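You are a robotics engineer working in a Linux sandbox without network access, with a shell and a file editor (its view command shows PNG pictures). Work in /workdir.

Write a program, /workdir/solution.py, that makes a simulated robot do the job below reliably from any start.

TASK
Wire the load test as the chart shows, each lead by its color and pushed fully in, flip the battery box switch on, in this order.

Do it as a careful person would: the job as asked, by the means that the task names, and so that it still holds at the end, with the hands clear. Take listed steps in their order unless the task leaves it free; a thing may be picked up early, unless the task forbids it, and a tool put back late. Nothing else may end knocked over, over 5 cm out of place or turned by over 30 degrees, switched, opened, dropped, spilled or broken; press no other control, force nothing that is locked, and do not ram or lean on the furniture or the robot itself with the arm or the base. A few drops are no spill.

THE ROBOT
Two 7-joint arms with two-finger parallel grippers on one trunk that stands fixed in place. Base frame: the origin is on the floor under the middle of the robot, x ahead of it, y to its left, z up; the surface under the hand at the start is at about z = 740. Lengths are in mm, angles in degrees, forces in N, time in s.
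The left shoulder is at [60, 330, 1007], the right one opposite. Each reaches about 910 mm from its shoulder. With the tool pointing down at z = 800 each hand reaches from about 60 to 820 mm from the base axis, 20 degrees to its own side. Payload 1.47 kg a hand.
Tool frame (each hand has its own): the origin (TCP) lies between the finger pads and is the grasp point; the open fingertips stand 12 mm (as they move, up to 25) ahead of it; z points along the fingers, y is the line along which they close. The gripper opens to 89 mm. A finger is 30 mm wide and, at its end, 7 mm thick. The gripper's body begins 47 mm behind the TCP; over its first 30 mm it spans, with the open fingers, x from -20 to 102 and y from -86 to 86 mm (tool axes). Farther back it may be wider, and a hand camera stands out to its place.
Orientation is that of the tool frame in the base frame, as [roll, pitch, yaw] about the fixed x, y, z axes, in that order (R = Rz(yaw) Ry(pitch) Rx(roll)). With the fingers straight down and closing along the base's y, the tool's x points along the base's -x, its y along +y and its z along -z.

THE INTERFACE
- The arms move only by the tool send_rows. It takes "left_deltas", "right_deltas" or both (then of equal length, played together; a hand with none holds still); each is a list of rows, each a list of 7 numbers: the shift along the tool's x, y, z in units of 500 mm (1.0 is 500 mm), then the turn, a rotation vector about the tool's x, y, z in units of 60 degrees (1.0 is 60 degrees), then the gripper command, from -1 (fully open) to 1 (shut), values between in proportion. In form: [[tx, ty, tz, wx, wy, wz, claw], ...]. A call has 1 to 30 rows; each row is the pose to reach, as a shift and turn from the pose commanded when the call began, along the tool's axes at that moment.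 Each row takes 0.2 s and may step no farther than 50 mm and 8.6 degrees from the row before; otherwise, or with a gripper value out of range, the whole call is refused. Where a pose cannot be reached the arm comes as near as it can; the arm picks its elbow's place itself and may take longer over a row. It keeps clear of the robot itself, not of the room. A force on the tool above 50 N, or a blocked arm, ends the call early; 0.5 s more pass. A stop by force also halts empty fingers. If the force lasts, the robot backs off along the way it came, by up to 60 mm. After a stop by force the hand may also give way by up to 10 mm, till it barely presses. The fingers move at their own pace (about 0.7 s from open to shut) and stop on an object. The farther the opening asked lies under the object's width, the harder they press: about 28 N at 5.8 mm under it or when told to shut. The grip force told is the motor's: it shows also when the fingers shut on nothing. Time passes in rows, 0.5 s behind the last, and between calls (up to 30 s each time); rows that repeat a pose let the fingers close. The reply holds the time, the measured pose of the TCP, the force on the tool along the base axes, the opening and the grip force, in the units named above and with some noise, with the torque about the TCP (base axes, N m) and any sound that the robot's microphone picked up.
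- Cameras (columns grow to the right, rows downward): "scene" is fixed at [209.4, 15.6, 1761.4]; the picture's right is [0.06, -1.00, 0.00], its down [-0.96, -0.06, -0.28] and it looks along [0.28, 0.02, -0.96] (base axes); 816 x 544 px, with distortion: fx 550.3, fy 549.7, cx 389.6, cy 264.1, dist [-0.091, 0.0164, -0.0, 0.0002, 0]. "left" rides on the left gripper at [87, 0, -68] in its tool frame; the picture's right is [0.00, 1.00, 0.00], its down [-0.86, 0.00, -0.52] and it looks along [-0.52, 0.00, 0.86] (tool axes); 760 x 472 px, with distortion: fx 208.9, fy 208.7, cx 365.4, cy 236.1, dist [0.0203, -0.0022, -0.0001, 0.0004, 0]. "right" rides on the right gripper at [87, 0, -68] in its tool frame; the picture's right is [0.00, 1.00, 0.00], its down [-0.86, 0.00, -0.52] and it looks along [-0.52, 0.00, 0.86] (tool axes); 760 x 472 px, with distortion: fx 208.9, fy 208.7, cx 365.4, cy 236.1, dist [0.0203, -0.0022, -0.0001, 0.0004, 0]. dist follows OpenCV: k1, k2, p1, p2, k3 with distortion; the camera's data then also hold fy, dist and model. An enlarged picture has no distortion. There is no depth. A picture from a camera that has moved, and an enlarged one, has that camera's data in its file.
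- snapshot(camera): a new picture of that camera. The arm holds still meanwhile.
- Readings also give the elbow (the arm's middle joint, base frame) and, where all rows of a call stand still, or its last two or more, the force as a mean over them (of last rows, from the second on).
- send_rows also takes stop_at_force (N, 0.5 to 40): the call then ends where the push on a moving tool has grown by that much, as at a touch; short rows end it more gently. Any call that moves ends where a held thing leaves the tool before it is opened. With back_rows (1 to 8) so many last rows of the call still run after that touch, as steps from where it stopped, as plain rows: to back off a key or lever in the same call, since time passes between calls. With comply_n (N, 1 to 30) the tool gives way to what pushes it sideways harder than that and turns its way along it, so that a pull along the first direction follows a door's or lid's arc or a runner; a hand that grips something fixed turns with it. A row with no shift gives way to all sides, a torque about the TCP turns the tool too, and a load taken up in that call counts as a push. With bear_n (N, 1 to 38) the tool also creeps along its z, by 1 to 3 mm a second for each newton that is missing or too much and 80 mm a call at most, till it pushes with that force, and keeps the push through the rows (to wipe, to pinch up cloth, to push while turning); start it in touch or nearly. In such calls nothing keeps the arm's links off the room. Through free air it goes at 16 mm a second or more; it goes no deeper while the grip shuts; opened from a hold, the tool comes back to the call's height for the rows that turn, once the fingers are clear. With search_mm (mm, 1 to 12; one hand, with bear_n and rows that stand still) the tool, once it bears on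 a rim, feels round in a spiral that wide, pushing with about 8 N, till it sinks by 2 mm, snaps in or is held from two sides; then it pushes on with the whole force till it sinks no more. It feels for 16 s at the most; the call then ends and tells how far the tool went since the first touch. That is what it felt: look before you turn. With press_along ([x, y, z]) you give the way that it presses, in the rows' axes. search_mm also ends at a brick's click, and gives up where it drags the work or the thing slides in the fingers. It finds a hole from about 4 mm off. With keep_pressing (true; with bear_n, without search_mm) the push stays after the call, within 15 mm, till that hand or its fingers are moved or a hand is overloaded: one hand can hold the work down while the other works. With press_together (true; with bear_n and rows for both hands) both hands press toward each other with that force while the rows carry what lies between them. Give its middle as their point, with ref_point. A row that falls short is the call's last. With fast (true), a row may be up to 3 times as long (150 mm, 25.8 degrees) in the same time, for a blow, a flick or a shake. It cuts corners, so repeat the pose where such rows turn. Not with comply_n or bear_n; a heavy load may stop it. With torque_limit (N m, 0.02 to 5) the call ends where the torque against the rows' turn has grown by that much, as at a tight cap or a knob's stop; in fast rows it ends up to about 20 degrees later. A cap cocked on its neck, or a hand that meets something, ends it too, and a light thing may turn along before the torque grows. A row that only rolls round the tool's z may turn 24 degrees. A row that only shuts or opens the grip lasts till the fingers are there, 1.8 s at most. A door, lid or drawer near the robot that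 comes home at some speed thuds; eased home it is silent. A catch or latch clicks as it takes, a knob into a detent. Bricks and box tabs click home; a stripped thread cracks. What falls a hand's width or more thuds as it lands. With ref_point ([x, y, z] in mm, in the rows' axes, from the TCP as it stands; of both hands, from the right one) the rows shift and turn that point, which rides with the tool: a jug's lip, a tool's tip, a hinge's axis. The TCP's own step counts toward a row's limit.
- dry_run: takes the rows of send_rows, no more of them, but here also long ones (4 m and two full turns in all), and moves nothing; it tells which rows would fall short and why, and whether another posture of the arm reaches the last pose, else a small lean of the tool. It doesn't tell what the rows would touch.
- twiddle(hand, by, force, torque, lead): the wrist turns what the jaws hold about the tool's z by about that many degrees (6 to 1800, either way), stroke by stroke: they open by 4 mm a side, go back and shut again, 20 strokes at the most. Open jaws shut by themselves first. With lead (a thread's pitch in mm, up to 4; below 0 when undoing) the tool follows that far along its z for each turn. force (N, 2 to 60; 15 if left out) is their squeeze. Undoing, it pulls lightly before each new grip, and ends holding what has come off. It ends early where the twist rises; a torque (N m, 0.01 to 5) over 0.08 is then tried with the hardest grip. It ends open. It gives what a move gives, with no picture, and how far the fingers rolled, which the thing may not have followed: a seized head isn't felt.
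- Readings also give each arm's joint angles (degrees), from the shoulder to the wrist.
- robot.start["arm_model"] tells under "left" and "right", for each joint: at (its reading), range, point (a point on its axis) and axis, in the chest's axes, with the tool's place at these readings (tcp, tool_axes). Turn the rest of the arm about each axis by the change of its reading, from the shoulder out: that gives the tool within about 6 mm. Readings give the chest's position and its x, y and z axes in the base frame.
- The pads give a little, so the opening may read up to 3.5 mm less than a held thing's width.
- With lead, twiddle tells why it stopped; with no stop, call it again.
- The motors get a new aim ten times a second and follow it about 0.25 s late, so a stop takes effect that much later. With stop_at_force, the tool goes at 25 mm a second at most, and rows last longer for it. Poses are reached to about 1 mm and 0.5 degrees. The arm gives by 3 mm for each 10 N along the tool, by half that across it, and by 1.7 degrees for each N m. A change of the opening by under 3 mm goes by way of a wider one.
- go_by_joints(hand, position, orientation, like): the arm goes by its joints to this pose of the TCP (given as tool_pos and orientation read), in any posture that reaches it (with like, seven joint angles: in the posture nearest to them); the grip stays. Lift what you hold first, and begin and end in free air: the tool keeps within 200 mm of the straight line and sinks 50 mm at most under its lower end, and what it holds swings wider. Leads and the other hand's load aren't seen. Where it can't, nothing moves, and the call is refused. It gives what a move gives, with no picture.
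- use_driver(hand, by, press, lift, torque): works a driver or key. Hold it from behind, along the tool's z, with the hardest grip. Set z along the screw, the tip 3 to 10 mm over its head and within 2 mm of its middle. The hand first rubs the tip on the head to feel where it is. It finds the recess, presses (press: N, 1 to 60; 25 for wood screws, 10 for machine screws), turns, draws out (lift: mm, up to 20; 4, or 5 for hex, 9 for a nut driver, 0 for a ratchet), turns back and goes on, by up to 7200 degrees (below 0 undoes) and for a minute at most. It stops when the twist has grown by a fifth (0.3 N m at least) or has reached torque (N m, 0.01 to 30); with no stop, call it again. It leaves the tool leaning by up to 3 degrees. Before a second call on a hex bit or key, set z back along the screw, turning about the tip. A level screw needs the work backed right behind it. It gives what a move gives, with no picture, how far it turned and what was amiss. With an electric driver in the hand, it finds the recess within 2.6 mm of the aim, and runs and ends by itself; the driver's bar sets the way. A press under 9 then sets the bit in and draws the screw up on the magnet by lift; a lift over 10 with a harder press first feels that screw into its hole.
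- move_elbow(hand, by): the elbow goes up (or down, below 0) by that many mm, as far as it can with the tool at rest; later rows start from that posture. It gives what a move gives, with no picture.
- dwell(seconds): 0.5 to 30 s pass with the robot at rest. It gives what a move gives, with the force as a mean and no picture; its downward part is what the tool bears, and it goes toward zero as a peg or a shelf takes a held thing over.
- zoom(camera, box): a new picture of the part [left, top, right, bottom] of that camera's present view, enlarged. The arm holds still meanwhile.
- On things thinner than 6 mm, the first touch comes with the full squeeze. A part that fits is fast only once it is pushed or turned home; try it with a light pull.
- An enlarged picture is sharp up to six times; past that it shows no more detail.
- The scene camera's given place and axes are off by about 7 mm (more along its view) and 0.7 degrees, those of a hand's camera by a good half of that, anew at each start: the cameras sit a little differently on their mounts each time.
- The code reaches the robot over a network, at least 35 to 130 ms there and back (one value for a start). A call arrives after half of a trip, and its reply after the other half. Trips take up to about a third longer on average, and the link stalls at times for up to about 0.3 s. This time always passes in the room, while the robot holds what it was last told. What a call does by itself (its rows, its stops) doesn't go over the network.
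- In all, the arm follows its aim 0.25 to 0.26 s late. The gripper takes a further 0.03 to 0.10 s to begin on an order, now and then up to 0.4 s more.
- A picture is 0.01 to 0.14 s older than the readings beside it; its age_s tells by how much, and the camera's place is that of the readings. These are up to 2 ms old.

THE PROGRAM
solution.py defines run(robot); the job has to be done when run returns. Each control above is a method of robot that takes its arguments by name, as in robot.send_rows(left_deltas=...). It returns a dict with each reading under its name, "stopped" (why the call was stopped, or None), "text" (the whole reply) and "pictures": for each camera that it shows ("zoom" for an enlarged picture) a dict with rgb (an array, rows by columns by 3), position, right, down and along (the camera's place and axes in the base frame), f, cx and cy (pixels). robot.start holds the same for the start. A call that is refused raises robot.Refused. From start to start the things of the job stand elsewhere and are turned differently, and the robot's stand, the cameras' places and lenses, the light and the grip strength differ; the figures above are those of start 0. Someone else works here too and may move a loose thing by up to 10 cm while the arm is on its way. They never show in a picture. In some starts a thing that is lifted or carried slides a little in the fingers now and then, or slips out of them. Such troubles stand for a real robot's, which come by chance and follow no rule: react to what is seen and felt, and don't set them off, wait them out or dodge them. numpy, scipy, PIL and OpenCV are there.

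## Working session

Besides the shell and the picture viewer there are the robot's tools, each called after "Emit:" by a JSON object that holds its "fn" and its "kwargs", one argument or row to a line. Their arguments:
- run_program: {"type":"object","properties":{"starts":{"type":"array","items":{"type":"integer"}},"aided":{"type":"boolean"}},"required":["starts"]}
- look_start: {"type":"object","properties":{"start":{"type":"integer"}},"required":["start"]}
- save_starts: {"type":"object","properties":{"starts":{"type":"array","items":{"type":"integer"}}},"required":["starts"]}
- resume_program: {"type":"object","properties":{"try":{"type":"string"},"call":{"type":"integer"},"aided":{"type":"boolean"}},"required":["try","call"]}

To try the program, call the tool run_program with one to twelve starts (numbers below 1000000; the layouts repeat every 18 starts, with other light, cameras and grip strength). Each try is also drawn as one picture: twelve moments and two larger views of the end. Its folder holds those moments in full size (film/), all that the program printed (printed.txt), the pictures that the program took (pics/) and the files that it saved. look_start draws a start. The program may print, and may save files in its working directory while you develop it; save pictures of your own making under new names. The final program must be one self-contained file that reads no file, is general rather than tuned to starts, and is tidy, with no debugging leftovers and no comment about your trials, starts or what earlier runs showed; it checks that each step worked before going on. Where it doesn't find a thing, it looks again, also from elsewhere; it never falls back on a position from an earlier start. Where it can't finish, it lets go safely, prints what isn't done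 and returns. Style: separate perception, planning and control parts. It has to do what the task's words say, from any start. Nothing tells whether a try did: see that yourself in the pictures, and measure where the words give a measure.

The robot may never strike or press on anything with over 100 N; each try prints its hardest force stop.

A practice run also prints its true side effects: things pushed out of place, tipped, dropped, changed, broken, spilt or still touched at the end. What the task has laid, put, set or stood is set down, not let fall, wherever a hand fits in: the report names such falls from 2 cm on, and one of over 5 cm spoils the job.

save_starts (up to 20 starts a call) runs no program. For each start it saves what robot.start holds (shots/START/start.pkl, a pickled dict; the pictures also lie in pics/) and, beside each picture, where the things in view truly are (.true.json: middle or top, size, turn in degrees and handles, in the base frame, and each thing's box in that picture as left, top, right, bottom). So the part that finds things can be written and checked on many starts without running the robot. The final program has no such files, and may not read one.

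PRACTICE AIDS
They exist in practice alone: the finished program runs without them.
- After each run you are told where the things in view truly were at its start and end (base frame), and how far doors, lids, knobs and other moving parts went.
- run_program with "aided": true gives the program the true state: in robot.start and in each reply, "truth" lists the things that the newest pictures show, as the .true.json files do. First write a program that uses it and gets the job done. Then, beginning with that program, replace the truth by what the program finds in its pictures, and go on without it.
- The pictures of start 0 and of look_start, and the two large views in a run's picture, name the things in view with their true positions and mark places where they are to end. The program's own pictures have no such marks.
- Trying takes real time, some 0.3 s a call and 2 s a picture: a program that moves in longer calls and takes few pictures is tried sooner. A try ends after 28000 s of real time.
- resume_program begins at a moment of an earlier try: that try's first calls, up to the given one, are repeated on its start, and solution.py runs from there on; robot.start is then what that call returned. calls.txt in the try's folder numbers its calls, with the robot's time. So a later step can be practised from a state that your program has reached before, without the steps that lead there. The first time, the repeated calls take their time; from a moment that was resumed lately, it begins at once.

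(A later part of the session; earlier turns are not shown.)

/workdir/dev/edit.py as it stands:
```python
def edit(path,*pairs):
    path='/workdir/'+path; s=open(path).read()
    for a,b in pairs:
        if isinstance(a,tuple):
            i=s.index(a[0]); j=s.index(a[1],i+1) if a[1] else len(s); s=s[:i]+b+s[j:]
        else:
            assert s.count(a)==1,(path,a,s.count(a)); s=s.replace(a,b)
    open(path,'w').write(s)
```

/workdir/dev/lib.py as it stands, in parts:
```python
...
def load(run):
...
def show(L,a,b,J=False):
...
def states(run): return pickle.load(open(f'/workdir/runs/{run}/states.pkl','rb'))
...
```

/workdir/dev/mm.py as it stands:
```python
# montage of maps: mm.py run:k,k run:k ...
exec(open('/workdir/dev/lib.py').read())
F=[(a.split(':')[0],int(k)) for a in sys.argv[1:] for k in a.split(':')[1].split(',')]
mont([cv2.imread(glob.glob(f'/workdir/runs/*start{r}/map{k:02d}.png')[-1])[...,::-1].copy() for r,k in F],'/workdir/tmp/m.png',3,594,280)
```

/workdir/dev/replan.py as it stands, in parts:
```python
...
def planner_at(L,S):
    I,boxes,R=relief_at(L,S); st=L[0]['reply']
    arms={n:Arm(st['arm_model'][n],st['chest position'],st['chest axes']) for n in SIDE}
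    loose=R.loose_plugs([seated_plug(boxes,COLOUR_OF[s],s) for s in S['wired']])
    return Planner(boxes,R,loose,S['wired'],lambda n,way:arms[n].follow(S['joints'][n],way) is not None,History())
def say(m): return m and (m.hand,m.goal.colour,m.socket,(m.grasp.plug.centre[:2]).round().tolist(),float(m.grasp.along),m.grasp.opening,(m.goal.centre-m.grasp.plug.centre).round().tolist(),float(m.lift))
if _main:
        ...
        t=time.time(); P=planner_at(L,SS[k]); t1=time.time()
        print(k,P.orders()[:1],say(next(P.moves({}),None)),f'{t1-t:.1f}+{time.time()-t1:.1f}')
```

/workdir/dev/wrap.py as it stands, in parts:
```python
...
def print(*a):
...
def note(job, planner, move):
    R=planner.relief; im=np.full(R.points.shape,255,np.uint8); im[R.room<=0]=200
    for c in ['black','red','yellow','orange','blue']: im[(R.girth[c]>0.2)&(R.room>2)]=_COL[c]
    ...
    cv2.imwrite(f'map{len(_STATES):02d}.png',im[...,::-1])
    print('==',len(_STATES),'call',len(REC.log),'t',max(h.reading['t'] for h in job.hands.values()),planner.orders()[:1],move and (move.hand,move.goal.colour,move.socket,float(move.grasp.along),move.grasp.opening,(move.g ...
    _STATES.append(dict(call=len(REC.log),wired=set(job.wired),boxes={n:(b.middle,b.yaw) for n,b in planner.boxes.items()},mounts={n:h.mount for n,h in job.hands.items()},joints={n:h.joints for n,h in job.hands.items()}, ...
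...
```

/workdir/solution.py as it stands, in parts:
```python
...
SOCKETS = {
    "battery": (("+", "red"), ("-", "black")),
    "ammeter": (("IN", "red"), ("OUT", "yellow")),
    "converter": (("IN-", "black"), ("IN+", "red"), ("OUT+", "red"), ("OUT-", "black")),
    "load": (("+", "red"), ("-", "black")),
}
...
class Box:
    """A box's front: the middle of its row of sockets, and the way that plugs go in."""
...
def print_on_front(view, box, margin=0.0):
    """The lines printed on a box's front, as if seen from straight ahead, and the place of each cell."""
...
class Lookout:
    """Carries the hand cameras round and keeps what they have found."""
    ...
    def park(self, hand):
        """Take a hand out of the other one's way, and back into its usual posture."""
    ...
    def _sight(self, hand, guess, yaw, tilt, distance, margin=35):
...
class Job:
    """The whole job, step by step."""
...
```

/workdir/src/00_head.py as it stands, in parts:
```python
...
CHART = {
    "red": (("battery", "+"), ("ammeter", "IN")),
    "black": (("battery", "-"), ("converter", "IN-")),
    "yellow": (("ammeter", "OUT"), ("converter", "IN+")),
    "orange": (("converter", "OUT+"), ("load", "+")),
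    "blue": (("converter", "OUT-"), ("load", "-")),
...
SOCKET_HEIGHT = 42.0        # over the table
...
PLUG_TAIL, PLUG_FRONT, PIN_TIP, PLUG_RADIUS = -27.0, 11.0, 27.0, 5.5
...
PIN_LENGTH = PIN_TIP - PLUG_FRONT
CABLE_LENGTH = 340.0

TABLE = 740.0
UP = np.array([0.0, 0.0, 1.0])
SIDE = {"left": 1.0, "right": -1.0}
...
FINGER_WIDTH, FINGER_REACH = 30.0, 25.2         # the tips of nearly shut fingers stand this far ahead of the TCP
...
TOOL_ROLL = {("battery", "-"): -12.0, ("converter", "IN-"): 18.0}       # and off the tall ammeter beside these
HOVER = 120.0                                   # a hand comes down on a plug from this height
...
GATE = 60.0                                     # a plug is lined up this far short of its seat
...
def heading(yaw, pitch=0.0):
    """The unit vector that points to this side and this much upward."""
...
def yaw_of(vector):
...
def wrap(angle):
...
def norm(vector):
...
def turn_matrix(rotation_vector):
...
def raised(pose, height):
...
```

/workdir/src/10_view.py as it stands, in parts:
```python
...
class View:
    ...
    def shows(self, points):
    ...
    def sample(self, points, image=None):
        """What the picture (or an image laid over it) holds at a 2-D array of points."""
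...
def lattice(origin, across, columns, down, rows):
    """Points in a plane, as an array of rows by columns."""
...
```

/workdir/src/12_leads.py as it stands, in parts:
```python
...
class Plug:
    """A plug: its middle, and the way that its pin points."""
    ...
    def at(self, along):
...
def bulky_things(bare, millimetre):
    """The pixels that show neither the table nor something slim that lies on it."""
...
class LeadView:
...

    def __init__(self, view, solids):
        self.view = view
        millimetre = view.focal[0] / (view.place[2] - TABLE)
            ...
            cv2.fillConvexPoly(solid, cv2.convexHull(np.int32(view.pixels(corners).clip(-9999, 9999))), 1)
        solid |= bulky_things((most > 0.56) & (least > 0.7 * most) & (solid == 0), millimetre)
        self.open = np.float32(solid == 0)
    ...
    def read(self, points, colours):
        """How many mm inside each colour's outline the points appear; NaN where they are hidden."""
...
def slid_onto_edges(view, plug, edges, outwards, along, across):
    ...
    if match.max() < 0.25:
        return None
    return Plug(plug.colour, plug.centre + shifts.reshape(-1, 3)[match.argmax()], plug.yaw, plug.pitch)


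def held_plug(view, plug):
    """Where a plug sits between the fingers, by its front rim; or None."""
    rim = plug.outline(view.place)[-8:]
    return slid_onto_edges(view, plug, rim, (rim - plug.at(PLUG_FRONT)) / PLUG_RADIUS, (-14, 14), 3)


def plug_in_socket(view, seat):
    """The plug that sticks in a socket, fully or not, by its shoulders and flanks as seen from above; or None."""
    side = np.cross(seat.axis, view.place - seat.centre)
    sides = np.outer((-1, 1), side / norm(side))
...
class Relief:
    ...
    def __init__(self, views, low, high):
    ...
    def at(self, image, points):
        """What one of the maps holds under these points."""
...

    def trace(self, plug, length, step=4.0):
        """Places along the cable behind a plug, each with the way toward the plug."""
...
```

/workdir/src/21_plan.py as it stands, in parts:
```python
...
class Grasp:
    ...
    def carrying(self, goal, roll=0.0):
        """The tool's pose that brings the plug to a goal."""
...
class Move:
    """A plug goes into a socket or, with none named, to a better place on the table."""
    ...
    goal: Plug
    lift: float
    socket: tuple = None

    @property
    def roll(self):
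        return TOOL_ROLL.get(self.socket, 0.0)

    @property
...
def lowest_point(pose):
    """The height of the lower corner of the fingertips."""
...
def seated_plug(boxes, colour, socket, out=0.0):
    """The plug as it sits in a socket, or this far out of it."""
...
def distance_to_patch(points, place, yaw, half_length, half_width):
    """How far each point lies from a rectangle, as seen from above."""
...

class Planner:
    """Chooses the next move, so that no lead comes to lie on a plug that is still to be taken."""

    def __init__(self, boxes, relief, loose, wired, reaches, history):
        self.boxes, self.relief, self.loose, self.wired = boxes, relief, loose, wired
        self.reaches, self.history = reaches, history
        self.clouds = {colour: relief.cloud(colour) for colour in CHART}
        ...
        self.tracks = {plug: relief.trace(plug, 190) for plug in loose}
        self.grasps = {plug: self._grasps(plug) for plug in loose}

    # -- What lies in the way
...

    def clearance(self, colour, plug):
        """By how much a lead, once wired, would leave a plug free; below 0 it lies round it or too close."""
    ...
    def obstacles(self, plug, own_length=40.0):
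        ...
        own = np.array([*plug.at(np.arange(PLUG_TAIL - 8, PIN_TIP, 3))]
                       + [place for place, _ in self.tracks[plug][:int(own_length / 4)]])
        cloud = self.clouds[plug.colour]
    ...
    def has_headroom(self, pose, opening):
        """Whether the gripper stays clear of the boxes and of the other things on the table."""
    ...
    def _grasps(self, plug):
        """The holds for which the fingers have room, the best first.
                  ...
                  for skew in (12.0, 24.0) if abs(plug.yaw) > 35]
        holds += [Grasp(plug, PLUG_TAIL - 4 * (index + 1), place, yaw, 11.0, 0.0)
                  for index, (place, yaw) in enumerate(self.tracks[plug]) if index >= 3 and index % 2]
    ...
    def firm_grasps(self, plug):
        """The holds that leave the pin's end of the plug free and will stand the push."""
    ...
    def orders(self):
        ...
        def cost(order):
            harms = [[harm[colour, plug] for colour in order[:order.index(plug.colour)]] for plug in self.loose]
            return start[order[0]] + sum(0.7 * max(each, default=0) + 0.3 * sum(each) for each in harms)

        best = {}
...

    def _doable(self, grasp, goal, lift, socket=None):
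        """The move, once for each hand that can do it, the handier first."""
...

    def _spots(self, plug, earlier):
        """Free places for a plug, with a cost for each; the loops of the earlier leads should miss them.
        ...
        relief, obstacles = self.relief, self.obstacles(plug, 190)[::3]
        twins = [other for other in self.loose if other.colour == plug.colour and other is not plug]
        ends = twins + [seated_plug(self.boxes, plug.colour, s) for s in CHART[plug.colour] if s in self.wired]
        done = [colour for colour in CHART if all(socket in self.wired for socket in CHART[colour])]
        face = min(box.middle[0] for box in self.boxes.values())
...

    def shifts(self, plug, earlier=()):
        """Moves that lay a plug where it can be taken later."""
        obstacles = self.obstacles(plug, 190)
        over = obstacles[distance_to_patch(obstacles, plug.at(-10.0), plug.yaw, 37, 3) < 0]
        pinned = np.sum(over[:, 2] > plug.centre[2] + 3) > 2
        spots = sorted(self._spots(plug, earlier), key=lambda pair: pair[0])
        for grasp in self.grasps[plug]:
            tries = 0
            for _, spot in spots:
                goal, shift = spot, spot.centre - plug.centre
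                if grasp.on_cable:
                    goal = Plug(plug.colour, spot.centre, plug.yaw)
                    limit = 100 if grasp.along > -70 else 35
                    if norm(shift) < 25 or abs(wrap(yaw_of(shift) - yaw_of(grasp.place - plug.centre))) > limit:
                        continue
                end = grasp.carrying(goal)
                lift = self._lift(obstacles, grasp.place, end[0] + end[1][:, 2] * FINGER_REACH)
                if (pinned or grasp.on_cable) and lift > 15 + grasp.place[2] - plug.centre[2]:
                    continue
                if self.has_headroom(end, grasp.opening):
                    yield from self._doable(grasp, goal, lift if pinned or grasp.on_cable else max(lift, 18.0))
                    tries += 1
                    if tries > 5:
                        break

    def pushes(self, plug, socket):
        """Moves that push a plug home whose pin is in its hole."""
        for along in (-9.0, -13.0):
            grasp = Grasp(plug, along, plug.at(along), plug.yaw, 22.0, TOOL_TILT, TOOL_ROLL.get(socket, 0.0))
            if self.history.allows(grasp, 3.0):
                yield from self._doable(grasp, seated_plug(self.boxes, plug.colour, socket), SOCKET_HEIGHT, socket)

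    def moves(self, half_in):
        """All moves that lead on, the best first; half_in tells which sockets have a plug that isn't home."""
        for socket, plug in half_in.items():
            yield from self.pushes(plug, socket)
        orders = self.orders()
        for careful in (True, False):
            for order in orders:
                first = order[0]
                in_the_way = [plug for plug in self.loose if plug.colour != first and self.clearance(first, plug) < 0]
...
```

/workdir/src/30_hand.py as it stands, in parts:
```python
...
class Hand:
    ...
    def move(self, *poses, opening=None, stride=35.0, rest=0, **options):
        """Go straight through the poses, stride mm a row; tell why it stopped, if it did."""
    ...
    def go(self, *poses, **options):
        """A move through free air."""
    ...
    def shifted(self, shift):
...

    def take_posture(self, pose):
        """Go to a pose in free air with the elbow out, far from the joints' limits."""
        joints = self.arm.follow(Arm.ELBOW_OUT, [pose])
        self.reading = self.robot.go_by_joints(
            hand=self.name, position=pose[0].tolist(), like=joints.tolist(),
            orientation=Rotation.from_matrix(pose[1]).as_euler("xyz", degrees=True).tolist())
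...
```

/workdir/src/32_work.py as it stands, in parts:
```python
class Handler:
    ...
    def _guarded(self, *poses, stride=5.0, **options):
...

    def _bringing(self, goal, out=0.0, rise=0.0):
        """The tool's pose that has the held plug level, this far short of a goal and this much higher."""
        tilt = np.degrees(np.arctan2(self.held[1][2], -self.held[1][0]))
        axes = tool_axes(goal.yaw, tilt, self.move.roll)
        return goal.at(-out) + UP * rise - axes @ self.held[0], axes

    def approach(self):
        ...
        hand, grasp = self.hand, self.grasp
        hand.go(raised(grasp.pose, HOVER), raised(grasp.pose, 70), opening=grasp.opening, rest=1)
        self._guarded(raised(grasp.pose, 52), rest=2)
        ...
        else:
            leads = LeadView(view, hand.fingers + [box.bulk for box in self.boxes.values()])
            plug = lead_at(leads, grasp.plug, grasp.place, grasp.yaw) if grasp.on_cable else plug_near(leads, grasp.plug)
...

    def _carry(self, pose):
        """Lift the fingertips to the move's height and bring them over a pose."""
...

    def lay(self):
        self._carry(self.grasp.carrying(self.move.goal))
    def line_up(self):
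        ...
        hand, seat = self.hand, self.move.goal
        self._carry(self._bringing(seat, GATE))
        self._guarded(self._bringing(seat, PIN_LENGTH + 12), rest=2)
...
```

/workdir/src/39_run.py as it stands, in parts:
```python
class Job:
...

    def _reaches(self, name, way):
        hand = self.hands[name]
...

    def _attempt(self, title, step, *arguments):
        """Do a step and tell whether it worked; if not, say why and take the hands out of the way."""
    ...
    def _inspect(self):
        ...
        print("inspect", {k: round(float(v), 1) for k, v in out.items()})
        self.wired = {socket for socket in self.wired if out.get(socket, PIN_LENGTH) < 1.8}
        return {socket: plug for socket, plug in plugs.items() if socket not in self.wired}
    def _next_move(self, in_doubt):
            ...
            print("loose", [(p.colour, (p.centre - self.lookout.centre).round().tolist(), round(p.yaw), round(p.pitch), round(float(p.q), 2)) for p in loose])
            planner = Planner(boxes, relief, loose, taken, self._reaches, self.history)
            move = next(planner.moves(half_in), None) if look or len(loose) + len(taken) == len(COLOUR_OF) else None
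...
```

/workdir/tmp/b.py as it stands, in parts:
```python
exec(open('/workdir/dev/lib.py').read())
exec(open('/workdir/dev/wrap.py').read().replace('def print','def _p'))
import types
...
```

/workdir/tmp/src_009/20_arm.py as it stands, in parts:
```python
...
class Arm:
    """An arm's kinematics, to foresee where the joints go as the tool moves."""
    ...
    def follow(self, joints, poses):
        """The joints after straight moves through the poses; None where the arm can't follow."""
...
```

View /workdir/tmp/m.png

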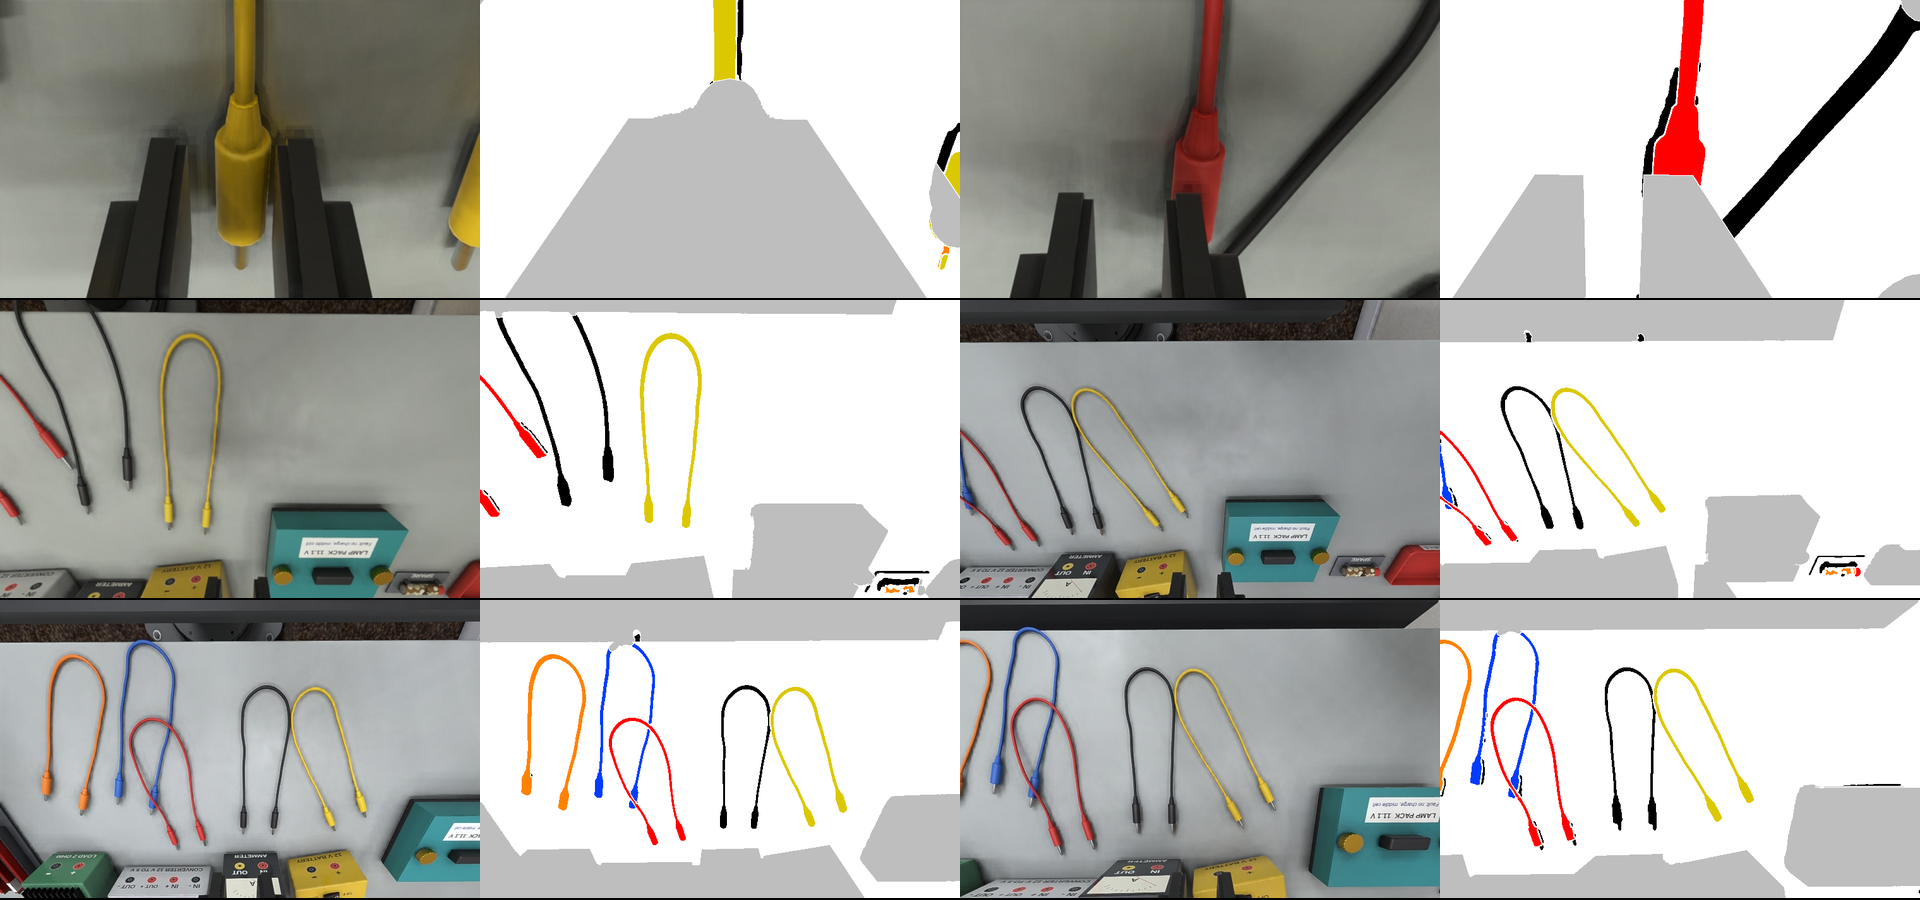

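```bash
cd /workdir && cp -r src tmp/src_014 && cat > tmp/e.py <<'E'
exec(open('/workdir/dev/edit.py').read())
edit('src/12_leads.py',
('''    def __init__(self, view, solids):
        self.view = view''','''    def __init__(self, view, solids, close=False):
        self.view = view'''),
('''        solid |= bulky_things(''','''        if not close:
            solid |= bulky_things('''),
(('''    def trace(self, plug, length, step=4.0):''',None),'''    def trace(self, plug, length):
        """Places along the cable behind a plug, each with the way toward the plug.

        Many ways are followed at once, since another lead may hide the cable for a stretch."""
        girth = self.girth[plug.colour].clip(np.where(self.crossed, -0.3, -3.0), 1.5)
        turns = np.arange(-24.0, 25.0, 4.0)
        ways, merits = np.array([[[*plug.at(PLUG_TAIL)[:2], plug.yaw]]]), np.zeros((1, 1))
        best, best_merit = ways[0], 0.0
        for _ in range(int(length / TRACK_STEP)):
            yaws = ways[:, -1, 2:] + turns
            places = ways[:, -1:, :2] - TRACK_STEP * np.stack([np.cos(np.radians(yaws)), np.sin(np.radians(yaws))], -1)
            ends = np.dstack([places, yaws]).reshape(-1, 3)
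            merit = (merits[:, -1:] + self.at(girth, places) - 0.0015 * turns ** 2).ravel()
            ranked = np.argsort(-merit)
            ranked = ranked[merit[ranked] > merits.max(axis=1)[ranked // len(turns)] - 7]
            kept = ranked[np.sort(np.unique(np.rint(ends[ranked] / [2, 2, 8]), axis=0, return_index=True)[1])[:60]]
            if not len(kept):
                break
            ways = np.concatenate([ways[kept // len(turns)], ends[kept, None]], axis=1)
            merits = np.concatenate([merits[kept // len(turns)], merit[kept, None]], axis=1)
            if merits[0, -1] > best_merit:
                best, best_merit = ways[0], merits[0, -1]
        track, level = [], plug.at(PLUG_TAIL)[2]
        for x, y, yaw in best[1:]:
            if self.at(girth, (x, y)) > 0:
                level += np.clip(TABLE + self.at(self.height[plug.colour], (x, y)) - level, -1.5, 1.5)
            track.append((np.array([x, y, level]), yaw))
        return track

    def breaks(self, colour, track):
        """The steps of a track at which nearly all views show the cable broken off, as it is under another."""
        if not track:
            return []
        strips = np.concatenate([lattice(place, heading(yaw + 90), np.arange(-4, 4.1, 0.8),
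                                         heading(yaw), (1.5, 0.5, -0.5, -1.5)) for place, yaw in track])
        broken = seen = np.zeros(len(track))
        for view in self.views:
            clear = np.all(view.view.shows(strips) & (view.view.sample(strips, view.open) > 0.5), axis=1)
            gaps = ndimage.binary_opening(clear & ~np.any(view.read(strips, [colour])[0] > 0, axis=1), np.ones(3))
            broken, seen = broken + ndimage.binary_dilation(gaps, np.ones(11))[2::4], seen + clear[2::4]
        return np.flatnonzero(broken >= 0.8 * seen.clip(2))


'''))
edit('src/00_head.py',('''CABLE_LENGTH = 340.0
''','''CABLE_LENGTH = 340.0
TRACK_STEP = 4.0            # a cable is traced in such steps
'''))
edit('src/20_arm.py',('''                return None
        return joints
''','''                return None
        return joints

    def posture_for(self, joints, poses):
        """The joints at the first pose from which the arm can follow the rest; or None.

        Where the present posture won't do, one is found by going backward from a good one at the end."""
        for seed, way in ((joints, poses[:1]), (self.ELBOW_OUT, poses[::-1]), (self.ELBOW_OUT, poses[:1])):
            first = self.follow(seed, way)
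            if first is not None and self.follow(first, poses[1:]) is not None:
                return first
        return None
'''))
edit('src/21_plan.py',
('''    lift: float
    socket: tuple = None

''','''    socket: tuple
    posture: np.ndarray     # the arm's joints as it hovers over the plug
    back: float             # how far the plug is first drawn back, from under another lead
    lift: float             # how high the fingertips then go

'''),
('''    def __init__(self, boxes, relief, loose, wired, reaches, history):''','''    def __init__(self, boxes, relief, loose, wired, posture_for, history):'''),
('''self.reaches, self.history = reaches, history''','''self.posture_for, self.history = posture_for, history'''),
('''        self.grasps = {plug: self._grasps(plug) for plug in loose}
''','''        self.covers = {plug: self._covers(plug) for plug in loose}
        self.grasps = {plug: self._grasps(plug) for plug in loose}
'''),
('''    def clearance(self, colour, plug):''','''    def _covers(self, plug):
        """The other leads that lie on a plug's cable, each with the step of the track at which it first does."""
        covers = {}
        for step in self.relief.breaks(plug.colour, self.tracks[plug]):
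            gap, colour = min((norm((cloud - self.tracks[plug][step][0])[:, :2]).min(initial=99), colour)
                              for colour, cloud in self.clouds.items() if colour != plug.colour)
            if gap < 3:
                covers.setdefault(colour, step)
        return covers

    def _other_ends(self, plug):
        """The plug at the other end of the lead, as a list that is empty where it doesn't show."""
        return ([other for other in self.loose if other.colour == plug.colour and other is not plug]
                + [seated_plug(self.boxes, plug.colour, socket) for socket in self.wired & set(CHART[plug.colour])])

    def clearance(self, colour, plug):'''),
('int(own_length / 4)','int(own_length / TRACK_STEP)'),
('PLUG_TAIL - 4 * (index + 1)','PLUG_TAIL - TRACK_STEP * (index + 1)'),
('''            return start[order[0]] + sum(0.7 * max(each, default=0) + 0.3 * sum(each) for each in harms)
''','''            buried = any(colour in order for plug in self.loose if plug.colour == order[0] for colour in self.covers[plug])
            return start[order[0]] + 4 * buried + sum(0.7 * max(each, default=0) + 0.3 * sum(each) for each in harms)
'''),
(('''    def _doable(self''','''    def _spots('''),'''    def _doable(self, grasp, goal, lift, socket=None, back=0.0):
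        """The move, once for each hand that can do it, the handier first."""
        lean = (grasp.place[1] + goal.centre[1]) / 2 + 2 * wrap(grasp.yaw)
        taking, leaving = grasp.pose, grasp.carrying(goal, TOOL_ROLL.get(socket, 0.0))
        for hand in sorted(SIDE, key=lambda name: -SIDE[name] * lean):
            posture = self.posture_for(hand, [raised(taking, HOVER), taking, (leaving[0] + 12 * goal.axis, leaving[1])])
            if posture is not None:
                yield Move(hand, grasp, goal, socket, posture, back, float(lift))

    def insertions(self, plug, socket):
        goal, obstacles = seated_plug(self.boxes, plug.colour, socket), self.obstacles(plug, 190)
        above = obstacles[(distance_to_patch(obstacles, plug.at(PIN_TIP - 7), plug.yaw, 14, 5) < 0)
                          & (obstacles[:, 2] > plug.at(PIN_TIP)[2] + 2)]
        back = float(np.max((plug.at(PIN_TIP + 9) - above) @ plug.axis, initial=0.0))
        for grasp in self.firm_grasps(plug):
            lift = max(height_to_clear(obstacles, [grasp.place, goal.at(-GATE), goal.at(-PIN_LENGTH)], 19),
                       height_to_clear(obstacles, [plug.at(PIN_TIP), goal.at(PIN_TIP - GATE)], 6) - 4)
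            yield from self._doable(grasp, goal, np.clip(lift, SOCKET_HEIGHT, 60), socket, back)

'''),
('''        twins = [other for other in self.loose if other.colour == plug.colour and other is not plug]
        ends = twins + [seated_plug(self.boxes, plug.colour, s) for s in CHART[plug.colour] if s in self.wired]
''','''        ends = self._other_ends(plug)
        twins = [end for end in ends if end in self.loose]
'''),
(('''    def shifts(self, plug, earlier=()):''','''    def pushes('''),'''    def shifts(self, plug, earlier=()):
        """Moves that lay a plug where it can be taken later; it doesn't pass over a lead that lies on its own."""
        obstacles = self.obstacles(plug, 190)
        over = obstacles[distance_to_patch(obstacles, plug.at(-10.0), plug.yaw, 37, 3) < 0]
        pinned = np.sum(over[:, 2] > plug.centre[2] + 3) > 2
        spots = [spot for _, spot in sorted(self._spots(plug, earlier), key=lambda pair: pair[0])]
        for grasp in self.grasps[plug]:
            stays_low = pinned or grasp.on_cable
            goals = self._drags(grasp, spots) if grasp.on_cable else (spot for spot in spots if not any(
                passes_over(self.clouds[colour], plug.centre, spot.centre) for colour in self.covers[plug]))
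            tries = 0
            for goal in goals:
                end = grasp.carrying(goal)
                lift = height_to_clear(obstacles, [grasp.place, end[0] + end[1][:, 2] * FINGER_REACH], 19)
                if stays_low and lift > 15 + grasp.place[2] - plug.centre[2] or not self.has_headroom(end, grasp.opening):
                    continue
                yield from self._doable(grasp, goal, lift if stays_low else max(lift, 18.0))
                tries += 1
                if tries > 5:
                    break

    def _drags(self, grasp, spots):
        """The spots to which a plug can be drawn by its cable, without the rest of it coming taut."""
        plug, slack = grasp.plug, CABLE_LENGTH - (PLUG_TAIL - grasp.along) - 45
        backward, spread = yaw_of(grasp.place - plug.centre), 100 if grasp.along > -70 else 35
        for spot in spots:
            shift = spot.centre - plug.centre
            if norm(shift) > 25 and abs(wrap(yaw_of(shift) - backward)) < spread and all(
                    norm(grasp.place + shift - end.at(PLUG_TAIL)) < slack for end in self._other_ends(plug)):
                yield Plug(plug.colour, spot.centre, plug.yaw)

    def untwists(self):
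        """Moves that part two leads that are wound round each other: the upper plug goes back over the lower."""
        for upper, lower in permutations(self.loose, 2):
            if lower.colour not in self.covers[upper] or upper.colour not in self.covers[lower]:
                continue
            *free_part, (pivot, _) = self.tracks[upper][:self.covers[upper][lower.colour] + 1]
            crossing = self.tracks[lower][self.covers[lower][upper.colour]][0]
            if self.history.shifts[upper.colour] >= 5 or all(norm((place - crossing)[:2]) > 9 for place, _ in free_part):
                continue
            line = self.tracks[lower][:self.covers[lower][upper.colour]]
            line += [(lower.at(along), lower.yaw) for along in np.arange(PLUG_TAIL, 150, TRACK_STEP)]
            obstacles = self.obstacles(upper, 190)
            for part, offset in product((0.92, 0.8, 0.65), (26, 23, 20, 34, 75)):
                place, yaw = min(line, key=lambda step: abs(norm(step[0] - pivot) - part * norm(upper.centre - pivot)))
                aside = heading(yaw + 90) * np.sign((place - upper.centre) @ heading(yaw + 90))
                spot = Plug(upper.colour, np.array([*(place + offset * aside)[:2], TABLE + PLUG_RADIUS]), yaw)
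                for grasp in self.grasps[upper]:
                    if (not grasp.on_cable and self.has_headroom(grasp.carrying(spot), grasp.opening)
                            and distance_to_patch(obstacles, spot.at(grasp.along), yaw, 16, grasp.opening / 2 + 7).min() > 1):
                        yield from self._doable(grasp, spot, 36.0)

    def fetches(self):
        """Moves that draw in a lead whose second plug doesn't show, as when it hangs over the table's edge."""
        for colour, sockets in CHART.items():
            if len(self.wired & set(sockets)) != 1 or any(plug.colour == colour for plug in self.loose):
                continue
            side = -1 if sockets[0] in self.wired else 1
            first = seated_plug(self.boxes, colour, sockets[side > 0])
            self.tracks[first] = self.relief.trace(first, CABLE_LENGTH - 40)
            holds = [hold for hold in self._grasps(first) if hold.along < -150 and self.relief.at(self.relief.room, hold.place) > 22]
            for grasp, turn in product(sorted(holds, key=lambda hold: hold.along), (-70 * side, 70 * side, -35 * side)):
                place = first.at(-125.0) - np.sign(turn) * 110 * heading(first.yaw + 90)
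                centre = place + turn_matrix(UP * turn) @ (first.centre - grasp.place)
                goal = Plug(colour, np.array([*centre[:2], first.centre[2]]), first.yaw + turn)
                if self.history.shifts[colour] < 12 and norm((place - grasp.place)[:2]) > 50 \\
                        and self.has_headroom(grasp.carrying(goal), grasp.opening):
                    lift = height_to_clear(self.obstacles(first, CABLE_LENGTH), [grasp.place, place], 19)
                    yield from self._doable(grasp, goal, max(lift, 25.0))

'''),
('''        orders = self.orders()
''','''        yield from self.untwists()
        yield from self.fetches()
        orders = self.orders()
'''),
('''class Planner:
''','''def beside_way(points, start, end, half_width):
    """The points that lie beside the straight way between two places, as seen from above."""
    return points[distance_to_patch(points, (start + end) / 2, yaw_of(end - start), norm((end - start)[:2]) / 2, half_width) < 0]


def passes_over(cloud, start, end):
    """Whether a plug that goes from start to end has to pass over a lead."""
    return np.any(beside_way(cloud, start, end, 2.0)[:, 2] < TABLE + 2 * PLUG_RADIUS)


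def height_to_clear(obstacles, places, half_width):
    """How high over the table one must be to pass over all that lies on the way through some places."""
    return 8 + max(beside_way(obstacles, start, end, half_width)[:, 2].max(initial=TABLE) - TABLE
                   for start, end in zip(places, places[1:]))


class Planner:
'''))
edit('src/30_hand.py',
('''    def take_posture(self, pose):
        """Go to a pose in free air with the elbow out, far from the joints' limits."""
        joints = self.arm.follow(Arm.ELBOW_OUT, [pose])
''','''    def take_posture(self, pose, like=Arm.ELBOW_OUT):
        """Go to a pose in free air, in a posture like the given one."""
        joints = self.arm.follow(like, [pose])
'''),('like=joints.tolist()','like=(like if joints is None else joints).tolist()'))
edit('src/32_work.py',
('''        hand.go(raised(grasp.pose, HOVER), raised''','''        usual = hand.arm.follow(hand.joints, [raised(grasp.pose, HOVER)])
        if usual is None or np.abs(usual - self.move.posture).max() > 5:
            hand.take_posture(raised(grasp.pose, HOVER + 60), self.move.posture)
            print("   posture", self.move.posture.round(), hand.joints)
        hand.go(raised(grasp.pose, HOVER), raised'''),
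('''[box.bulk for box in self.boxes.values()])''','''[box.bulk for box in self.boxes.values()], close=True)'''),
(('''    def _carry(self, pose):''','''    def lay('''),'''    def _carry(self, *poses):
        """Lift the fingertips to the move's height and bring them over the poses."""
        start = self.hand.shifted(-self.move.back * heading(self.grasp.yaw))
        up, *over = (raised(end, TABLE + self.move.lift - lowest_point(end)) for end in (start, *poses))
        self._guarded(start, up if up[0][2] > start[0][2] else start, *over, stride=20, rest=1)

'''),
('''self._carry(self._bringing(seat, GATE))''','''self._carry(self._bringing(seat, GATE), self._bringing(seat, PIN_LENGTH + 12))'''),
('''    def _bringing(self, goal, out=0.0, rise=0.0):
        """The tool's pose that has the held plug level, this far short of a goal and this much higher."""''',
'''    def _bringing(self, goal, out):
        """The tool's pose that has the held plug level, this far short of a goal."""'''),
('goal.at(-out) + UP * rise - axes','goal.at(-out) - axes'))
edit('src/39_run.py',(('''    def _reaches(''','''    def _attempt('''),'''    def _posture_for(self, name, poses):
        return self.hands[name].arm.posture_for(self.hands[name].joints, poses)

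'''),('self._reaches','self._posture_for'),('PIN_LENGTH) < 1.8}','PIN_LENGTH) < 2.3}'))
edit('dev/replan.py',("arms[n].follow(S['joints'][n],way) is not None","arms[n].posture_for(S['joints'][n],way)"),("float(m.lift))","float(m.lift),m.back)"),
("print(k,P.orders()[:1],","print(k,[(p.colour[:3],{c[:3]:int(i) for c,i in d.items()}) for p,d in P.covers.items() if d],[len(t) for t in P.tracks.values()],P.orders()[:1],"))
edit('dev/wrap.py',("float(move.lift)))","float(move.lift),move.back),[(p.colour,list(d)) for p,d in planner.covers.items() if d])"))
E
python tmp/e.py; python dev/check.py | head -2; (python dev/replan.py 014_start74 0,7,8,9,19; python dev/replan.py 010_start59 0; python dev/replan.py 010_start64 0,4;  python dev/replan.py 010_start57 0) > tmp/o1 2>&1 & (python dev/replan.py 014_start78 0,3,14,25;  python dev/replan.py 014_start73 4,13; python dev/replan.py 014_start81 0;python dev/replan.py 014_start84 0) > tmp/o2 2>&1; wait; cat tmp/o1 tmp/o2
```

```text
undefined {'trouble', 'note'}
used once ['run']
0 [('red', {'blu': 29}), ('blu', {'red': 25})] [47, 47, 47, 47, 47, 47, 47, 47, 47, 47] [('black', 'yellow', 'red', 'blue', 'orange')] ('right', 'blue', None, [558.0, -92.0], -8.0, 18.0, [-19.0, 89.0, 0.0], 36.0, 0.0) 12.8+0.0
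7 [('red', {'blu': 9}), ('blu', {'red': 39})] [18, 40, 47, 47, 46, 47] [('orange', 'red', 'blue')] ('right', 'blue', None, [546.0, -91.0], -8.0, 18.0, [19.0, 40.0, 0.0], 18.0, 0.0) 6.8+0.1
8 [('red', {'blu': 1}), ('blu', {'red': 20})] [47, 47, 47, 47, 47] [('orange', 'red', 'blue')] ('right', 'blue', None, [549.0, -88.0], 4.0, 18.0, [8.0, 47.0, 0.0], 36.0, 0.0) 10.3+0.0
9 [] [47, 47, 35, 33] [('blue', 'orange')] ('right', 'orange', None, [529.0, -185.0], -23.0, 18.0, [-100.0, 24.0, 0.0], 18.0, 0.0) 3.9+0.2
19 [] [] [] ('left', 'red', None, [651.0, 117.0], -299.0, 11.0, [-31.0, -164.0, 0.0], 25.0, 0.0) 3.0+0.1
0 [('bla', {'yel': 28}), ('yel', {'bla': 19})] [47, 47, 47, 47, 47, 47, 47, 47, 47, 47] [('orange', 'black', 'red', 'yellow', 'blue')] ('left', 'black', None, [429.0, 234.0], -8.0, 18.0, [-32.0, 53.0, 0.0], 36.0, 0.0) 6.2+0.0
0 [('red', {'bla': 15}), ('bla', {'red': 36}), ('blu', {'red': 20})] [47, 47, 47, 47, 47, 47, 47, 47, 34, 32] [('orange', 'black', 'red', 'yellow', 'blue')] ('left', 'black', None, [499.0, 209.0], -8.0, 18.0, [-0.0, -90.0, 0.0], 36.0, 0.0) 5.7+0.0
4 [('red', {'bla': 5})] [47, 47, 47, 47, 47, 47, 34, 31] [('red', 'yellow', 'orange', 'blue')] ('left', 'red', ('battery', '+'), [479.0, 108.0], -5.0, 18.0, [86.0, 239.0, 36.0], 45.0, 0.0) 5.7+0.0
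0 [('blu', {'red': 20})] [47, 47, 47, 47, 47, 47, 47, 47, 43, 38] [('black', 'orange', 'blue', 'red', 'yellow')] ('left', 'red', None, [435.0, 15.0], -8.0, 18.0, [-70.0, -16.0, 0.0], 18.0, 0.0) 5.8+0.1
0 [('bla', {'yel': 40}), ('bla', {'yel': 18})] [47, 47, 47, 47, 47, 47, 47, 47, 47, 47] [('orange', 'black', 'red', 'yellow', 'blue')] ('right', 'blue', None, [434.0, -157.0], -8.0, 18.0, [-98.0, 16.0, 0.0], 18.0, 0.0) 5.9+0.1
3 [('red', {'bla': 0})] [45, 35, 47, 41, 32, 47, 47, 47, 47] [('black', 'yellow', 'red', 'orange', 'blue')] ('left', 'black', ('battery', '-'), [479.0, 130.0], -8.0, 18.0, [33.0, 78.0, 36.0], 42.0, 0.0) 5.1+0.0
14 [('red', {'bla': 0}), ('red', {'blu': 6, 'bla': 10}), ('bla', {'blu': 38})] [36, 42, 47, 32, 41, 47] [('blue', 'black', 'yellow', 'red')] ('right', 'blue', ('load', '-'), [346.0, -207.0], -8.0, 18.0, [198.0, -36.0, 36.0], 42.0, 0.0) 10.0+0.0
25 [] [47, 47] [('black', 'blue')] ('left', 'black', ('battery', '-'), [410.0, 171.0], -8.0, 18.0, [102.0, 37.0, 36.0], 42.0, 0.0) 6.2+0.0
4 [] [47, 47, 47, 47, 26, 47, 47, 47] [('red', 'yellow', 'orange', 'blue')] ('left', 'red', ('ammeter', 'IN'), [507.0, -63.0], -14.0, 18.0, [120.0, 82.0, 36.0], 42.0, 15.866535781627864) 5.2+0.0
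13 [] [39, 21, 47] [('blue', 'orange')] ('right', 'blue', ('load', '-'), [431.0, -290.0], -8.0, 18.0, [199.0, -53.0, 36.0], 42.0, 0.0) 3.8+0.0
0 [('blu', {'ora': 30}), ('blu', {'ora': 26})] [47, 47, 47, 47, 38, 39, 35, 23, 47, 47] [('black', 'yellow', 'red', 'blue', 'orange')] ('left', 'red', None, [639.0, 2.0], -8.0, 18.0, [-137.0, -32.0, 0.0], 18.0, 0.0) 5.7+0.1
0 [('ora', {'blu': 30})] [47, 47, 47, 47, 47, 47, 47, 47, 47, 47] [('black', 'red', 'yellow', 'orange', 'blue')] ('left', 'red', None, [579.0, 18.0], -8.0, 18.0, [-38.0, -16.0, 0.0], 18.0, 0.0) 6.5+0.1
```

```bash
cd /workdir && cat > tmp/e.py <<'E'
exec(open('/workdir/dev/edit.py').read())
edit('src/21_plan.py',('for part, offset in product((0.92, 0.8, 0.65), (26, 23, 20, 34, 75)):','for offset, part in product((26, 23, 20, 34, 75), (0.92, 0.8, 0.65)):'))
E
python tmp/e.py
cat > dev/resume.py <<'E'
# builds solution.py to resume a run just before the survey of a state: resume.py run state
exec(open('/workdir/dev/lib.py').read())
run,k=sys.argv[1],int(sys.argv[2]); S=states(run)[k]; L=load(run)
src=''.join(open(f).read() for f in sorted(glob.glob('/workdir/src/*.py')))+open('/workdir/dev/wrap.py').read()
src+=f'''
_S=_pickle.loads({pickle.dumps(dict(boxes={n:(b[0].tolist(),float(b[1])) for n,b in S['boxes'].items()},mounts={n:m.tolist() for n,m in S['mounts'].items()},centre=S['centre'].tolist(),wired=S['wired']))!r})
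def _find(self):
    self.boxes={{n:Box(n,np.array(b[0]),b[1]) for n,b in _S['boxes'].items()}}; self.homes=dict(self.boxes); self.centre=np.array(_S['centre'])
    for (n,h),own in zip(self.hands.items(),(list(SOCKETS)[:2],list(SOCKETS)[2:])):
        h.mount=np.array(_S['mounts'][n])
        for b in own: self.prints[b]=print_on_front(self._sight(h,self.boxes[b],0,8,290)[0],self.boxes[b])[0]
        self.park(h)
Lookout.find_boxes=_find
_init=Job.__init__
def _new(self,robot): _init(self,robot); self.wired=set(_S['wired']); self.history.rounds=2
Job.__init__=_new
'''
open('/workdir/solution.py','w').write(src); print('resume at call',S['call']-1)
E
python dev/replan.py 014_start74 0 | cut -c150-; python dev/replan.py 010_start64 0 | cut -c150-; python dev/resume.py 014_start74 9; sed -n '315,320p' runs/014_start74/calls.txt | cut -c1-150
```

```text
e', None, [558.0, -92.0], -8.0, 18.0, [-19.0, 89.0, 0.0], 36.0, 0.0) 13.6+0.0
blue')] ('left', 'black', None, [499.0, 209.0], -8.0, 18.0, [-0.0, -90.0, 0.0], 36.0, 0.0) 6.0+0.0
resume at call 327
315 572.7 s send_rows
316 572.8 s zoom
317 575.1 s send_rows
318 581.4 s send_rows
319 581.4 s zoom
320 582.6 s send_rows
```

Emit:
{"fn": "resume_program", "kwargs": {
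  "try": "014_start74",
  "call": 327,
  "aided": true
}}

```text
start 74: the program crashed; ended at 592 s after 0 calls; force stops 0; side effects: none; picture: runs/015_start74/film.png
truly, at the start (base frame, mm): black banana lead middle [452.0, 154.0, 742.0]; black rig plug middle [566.0, 154.0, 745.0], turned 77.0 degrees; black rig plug middle [554.0, 103.0, 745.0], turned 77.0 degrees; red banana lead middle [488.0, -23.0, 744.0]; red rig plug middle [587.0, 37.0, 745.0], turned 109.0 degrees; red rig plug middle [601.0, -13.0, 745.0], turned 106.0 degrees; yellow banana lead middle [485.0, 236.0, 742.0]; yellow rig plug middle [596.0, 265.0, 745.0], turned 92.0 degrees; yellow rig plug middle [597.0, 213.0, 745.0], turned 92.0 degrees; orange banana lead middle [415.0, -191.0, 742.0]; orange rig plug middle [529.0, -187.0, 745.0], turned 79.0 degrees; orange rig plug middle [519.0, -238.0, 745.0], turned 79.0 degrees; blue banana lead middle [448.0, -95.0, 743.0]; blue rig plug middle [560.0, -93.0, 745.0], turned 78.0 degrees; blue rig plug middle [554.0, -138.0, 745.0], turned 79.0 degrees; battery box switch middle [677.0, 241.0, 827.0], turned to -12.0 degrees (shut -12.0, open 12.0)
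truly, at the end (base frame, mm): black banana lead middle [553.0, 106.0, 761.0]; black rig plug middle [643.0, 217.0, 782.0], turned 96.0 degrees; black rig plug middle [652.0, 2.0, 782.0], turned 90.0 degrees; red banana lead middle [456.0, 128.0, 763.0]; red rig plug middle [651.0, 118.0, 782.0], turned 89.0 degrees; red rig plug middle [313.0, 97.0, 679.0], turned -20.0 degrees; yellow banana lead middle [557.0, 15.0, 764.0]; yellow rig plug middle [652.0, -38.0, 782.0], turned 90.0 degrees; yellow rig plug middle [650.0, 78.0, 782.0], turned 89.0 degrees; orange banana lead middle [415.0, -191.0, 742.0]; orange rig plug middle [529.0, -187.0, 745.0], turned 79.0 degrees; orange rig plug middle [519.0, -238.0, 745.0], turned 79.0 degrees; blue banana lead middle [391.0, -15.0, 742.0]; blue rig plug middle [490.0, -10.0, 746.0], turned 63.0 degrees; blue rig plug middle [495.0, -98.0, 746.0], turned 57.0 degrees; battery box switch middle [677.0, 241.0, 827.0], turned to -12.0 degrees (shut -12.0, open 12.0)
truly, parts that move: battery box switch turns from -12 (shut) to 12 (open) degrees: -12 at the start, -12 to -12 on the way, -12 at the end
Traceback (most recent call last):
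  File "solution.py", line 1712, in run
    import traceback; print(traceback.format_exc()); raise RuntimeError('see out.txt') from None
                                                     ^^^^^^^^^^^^^^^^^^^^^^^^^^^^^^^^^^^^^^^^^^^
RuntimeError: see out.txt
```

```bash
cd /workdir && tail -5 runs/015_start74/out.txt; sed -i "s/S\['call'\]-1)/S['call']-1)/; s/^def _new(self,robot): _init/def _new(self,robot): robot.start['pictures']={{n:robot.snapshot(camera=n)['pictures'][n] for n in SIDE}}; _init/" dev/resume.py; python dev/resume.py 014_start74 9; tail -3 solution.py; python - <<'E'
exec(open('/workdir/dev/lib.py').read())
print(list(load('015_start74')[0]['reply']))
E
```

```text
    self._first = (self.pose, View(start["pictures"][name]))
                                   ~~~~~~~~~~~~~~~~~^^^^^^
KeyError: 'left'

real 0 cpu 0
resume at call 327
_init=Job.__init__
def _new(self,robot): robot.start['pictures']={n:robot.snapshot(camera=n)['pictures'][n] for n in SIDE}; _init(self,robot); self.wired=set(_S['wired']); self.history.rounds=2
Job.__init__=_new
['stopped', 'text', 't', 'left_tool_pos', 'left_orientation', 'left_wrist_force', 'left_ft_torque', 'left_finger_gap', 'left_grasp_force', 'left_joint angles', 'left_elbow', 'right_tool_pos', 'right_orientation', 'right_wrist_force', 'right_ft_torque', 'right_finger_gap', 'right_grasp_force', 'right_joint angles', 'right_elbow', "right joints allow a turn about the tool's z of", 'chest position', 'chest axes', 'truth', 'arm_model', 'pictures']
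```

Emit:
{"fn": "resume_program", "kwargs": {
  "try": "014_start74",
  "call": 327,
  "aided": true
}}

```text
start 74: the program ran to its end; ended at 1096 s after 295 calls; force stops 0; side effects: none; picture: runs/016_start74/film.png
truly, at the start (base frame, mm): black banana lead middle [452.0, 154.0, 742.0]; black rig plug middle [566.0, 154.0, 745.0], turned 77.0 degrees; black rig plug middle [554.0, 103.0, 745.0], turned 77.0 degrees; red banana lead middle [488.0, -23.0, 744.0]; red rig plug middle [587.0, 37.0, 745.0], turned 109.0 degrees; red rig plug middle [601.0, -13.0, 745.0], turned 106.0 degrees; yellow banana lead middle [485.0, 236.0, 742.0]; yellow rig plug middle [596.0, 265.0, 745.0], turned 92.0 degrees; yellow rig plug middle [597.0, 213.0, 745.0], turned 92.0 degrees; orange banana lead middle [415.0, -191.0, 742.0]; orange rig plug middle [529.0, -187.0, 745.0], turned 79.0 degrees; orange rig plug middle [519.0, -238.0, 745.0], turned 79.0 degrees; blue banana lead middle [448.0, -95.0, 743.0]; blue rig plug middle [560.0, -93.0, 745.0], turned 78.0 degrees; blue rig plug middle [554.0, -138.0, 745.0], turned 79.0 degrees; battery box switch middle [677.0, 241.0, 827.0], turned to -12.0 degrees (shut -12.0, open 12.0)
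truly, at the end (base frame, mm): black banana lead middle [553.0, 107.0, 761.0]; black rig plug middle [643.0, 217.0, 782.0], turned 96.0 degrees; black rig plug middle [652.0, 2.0, 782.0], turned 90.0 degrees; red banana lead middle [547.0, 203.0, 779.0]; red rig plug middle [651.0, 118.0, 782.0], turned 89.0 degrees; red rig plug middle [639.0, 257.0, 782.0], turned -85.0 degrees; yellow banana lead middle [557.0, 15.0, 763.0]; yellow rig plug middle [652.0, -38.0, 782.0], turned 90.0 degrees; yellow rig plug middle [650.0, 78.0, 782.0], turned 89.0 degrees; orange banana lead middle [537.0, -126.0, 762.0]; orange rig plug middle [652.0, -78.0, 782.0], turned 90.0 degrees; orange rig plug middle [635.0, -196.0, 782.0], turned 83.0 degrees; blue banana lead middle [534.0, -167.0, 763.0]; blue rig plug middle [652.0, -118.0, 782.0], turned 89.0 degrees; blue rig plug middle [630.0, -236.0, 782.0], turned 82.0 degrees; battery box switch middle [677.0, 240.0, 827.0], turned to 12.0 degrees (shut -12.0, open 12.0)
truly, parts that move: battery box switch turns from -12 (shut) to 12 (open) degrees: -12 at the start, -12 to 12 on the way, 12 at the end
```

```bash
cd /workdir && cat > dev/s.sh <<'E'
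python /workdir/dev/sum.py "$@" | sed 's/I\[[^]]*\]/I/g; s/hand was stopped: stopped in row//g; s/<Done[^>]*>/DONE/; s/ | /|/g; s/<real [^>]*>//' | cut -c1-1300 | grep .
E
sh dev/s.sh '016*'; grep -h "posture\|^inspect" runs/016*/out.txt | sed "s/('[a-z]*', '[A-Z+-]*')://g"; python dev/mm.py 74:1,2,3,4,5,6; cat src/*.py dev/wrap.py > solution.py
```

```text
016_start74 0:-(4)|I|1:l red sh-16,141 @-275|2:r blu sh-41,24|3:l red>b+|4:r ora>cOUT+|5:r ora>l+|6:r blu>l-|7:r blu>cOUT- @-14|I|DONE| 
inspect { -1.0,  -1.2,  -1.4,  -1.6,  -1.4}
inspect { -1.0,  -1.0,  -1.4,  -1.6,  -1.8,  -1.4,  -1.6,  -1.6,  -2.0,  -2.0}
```

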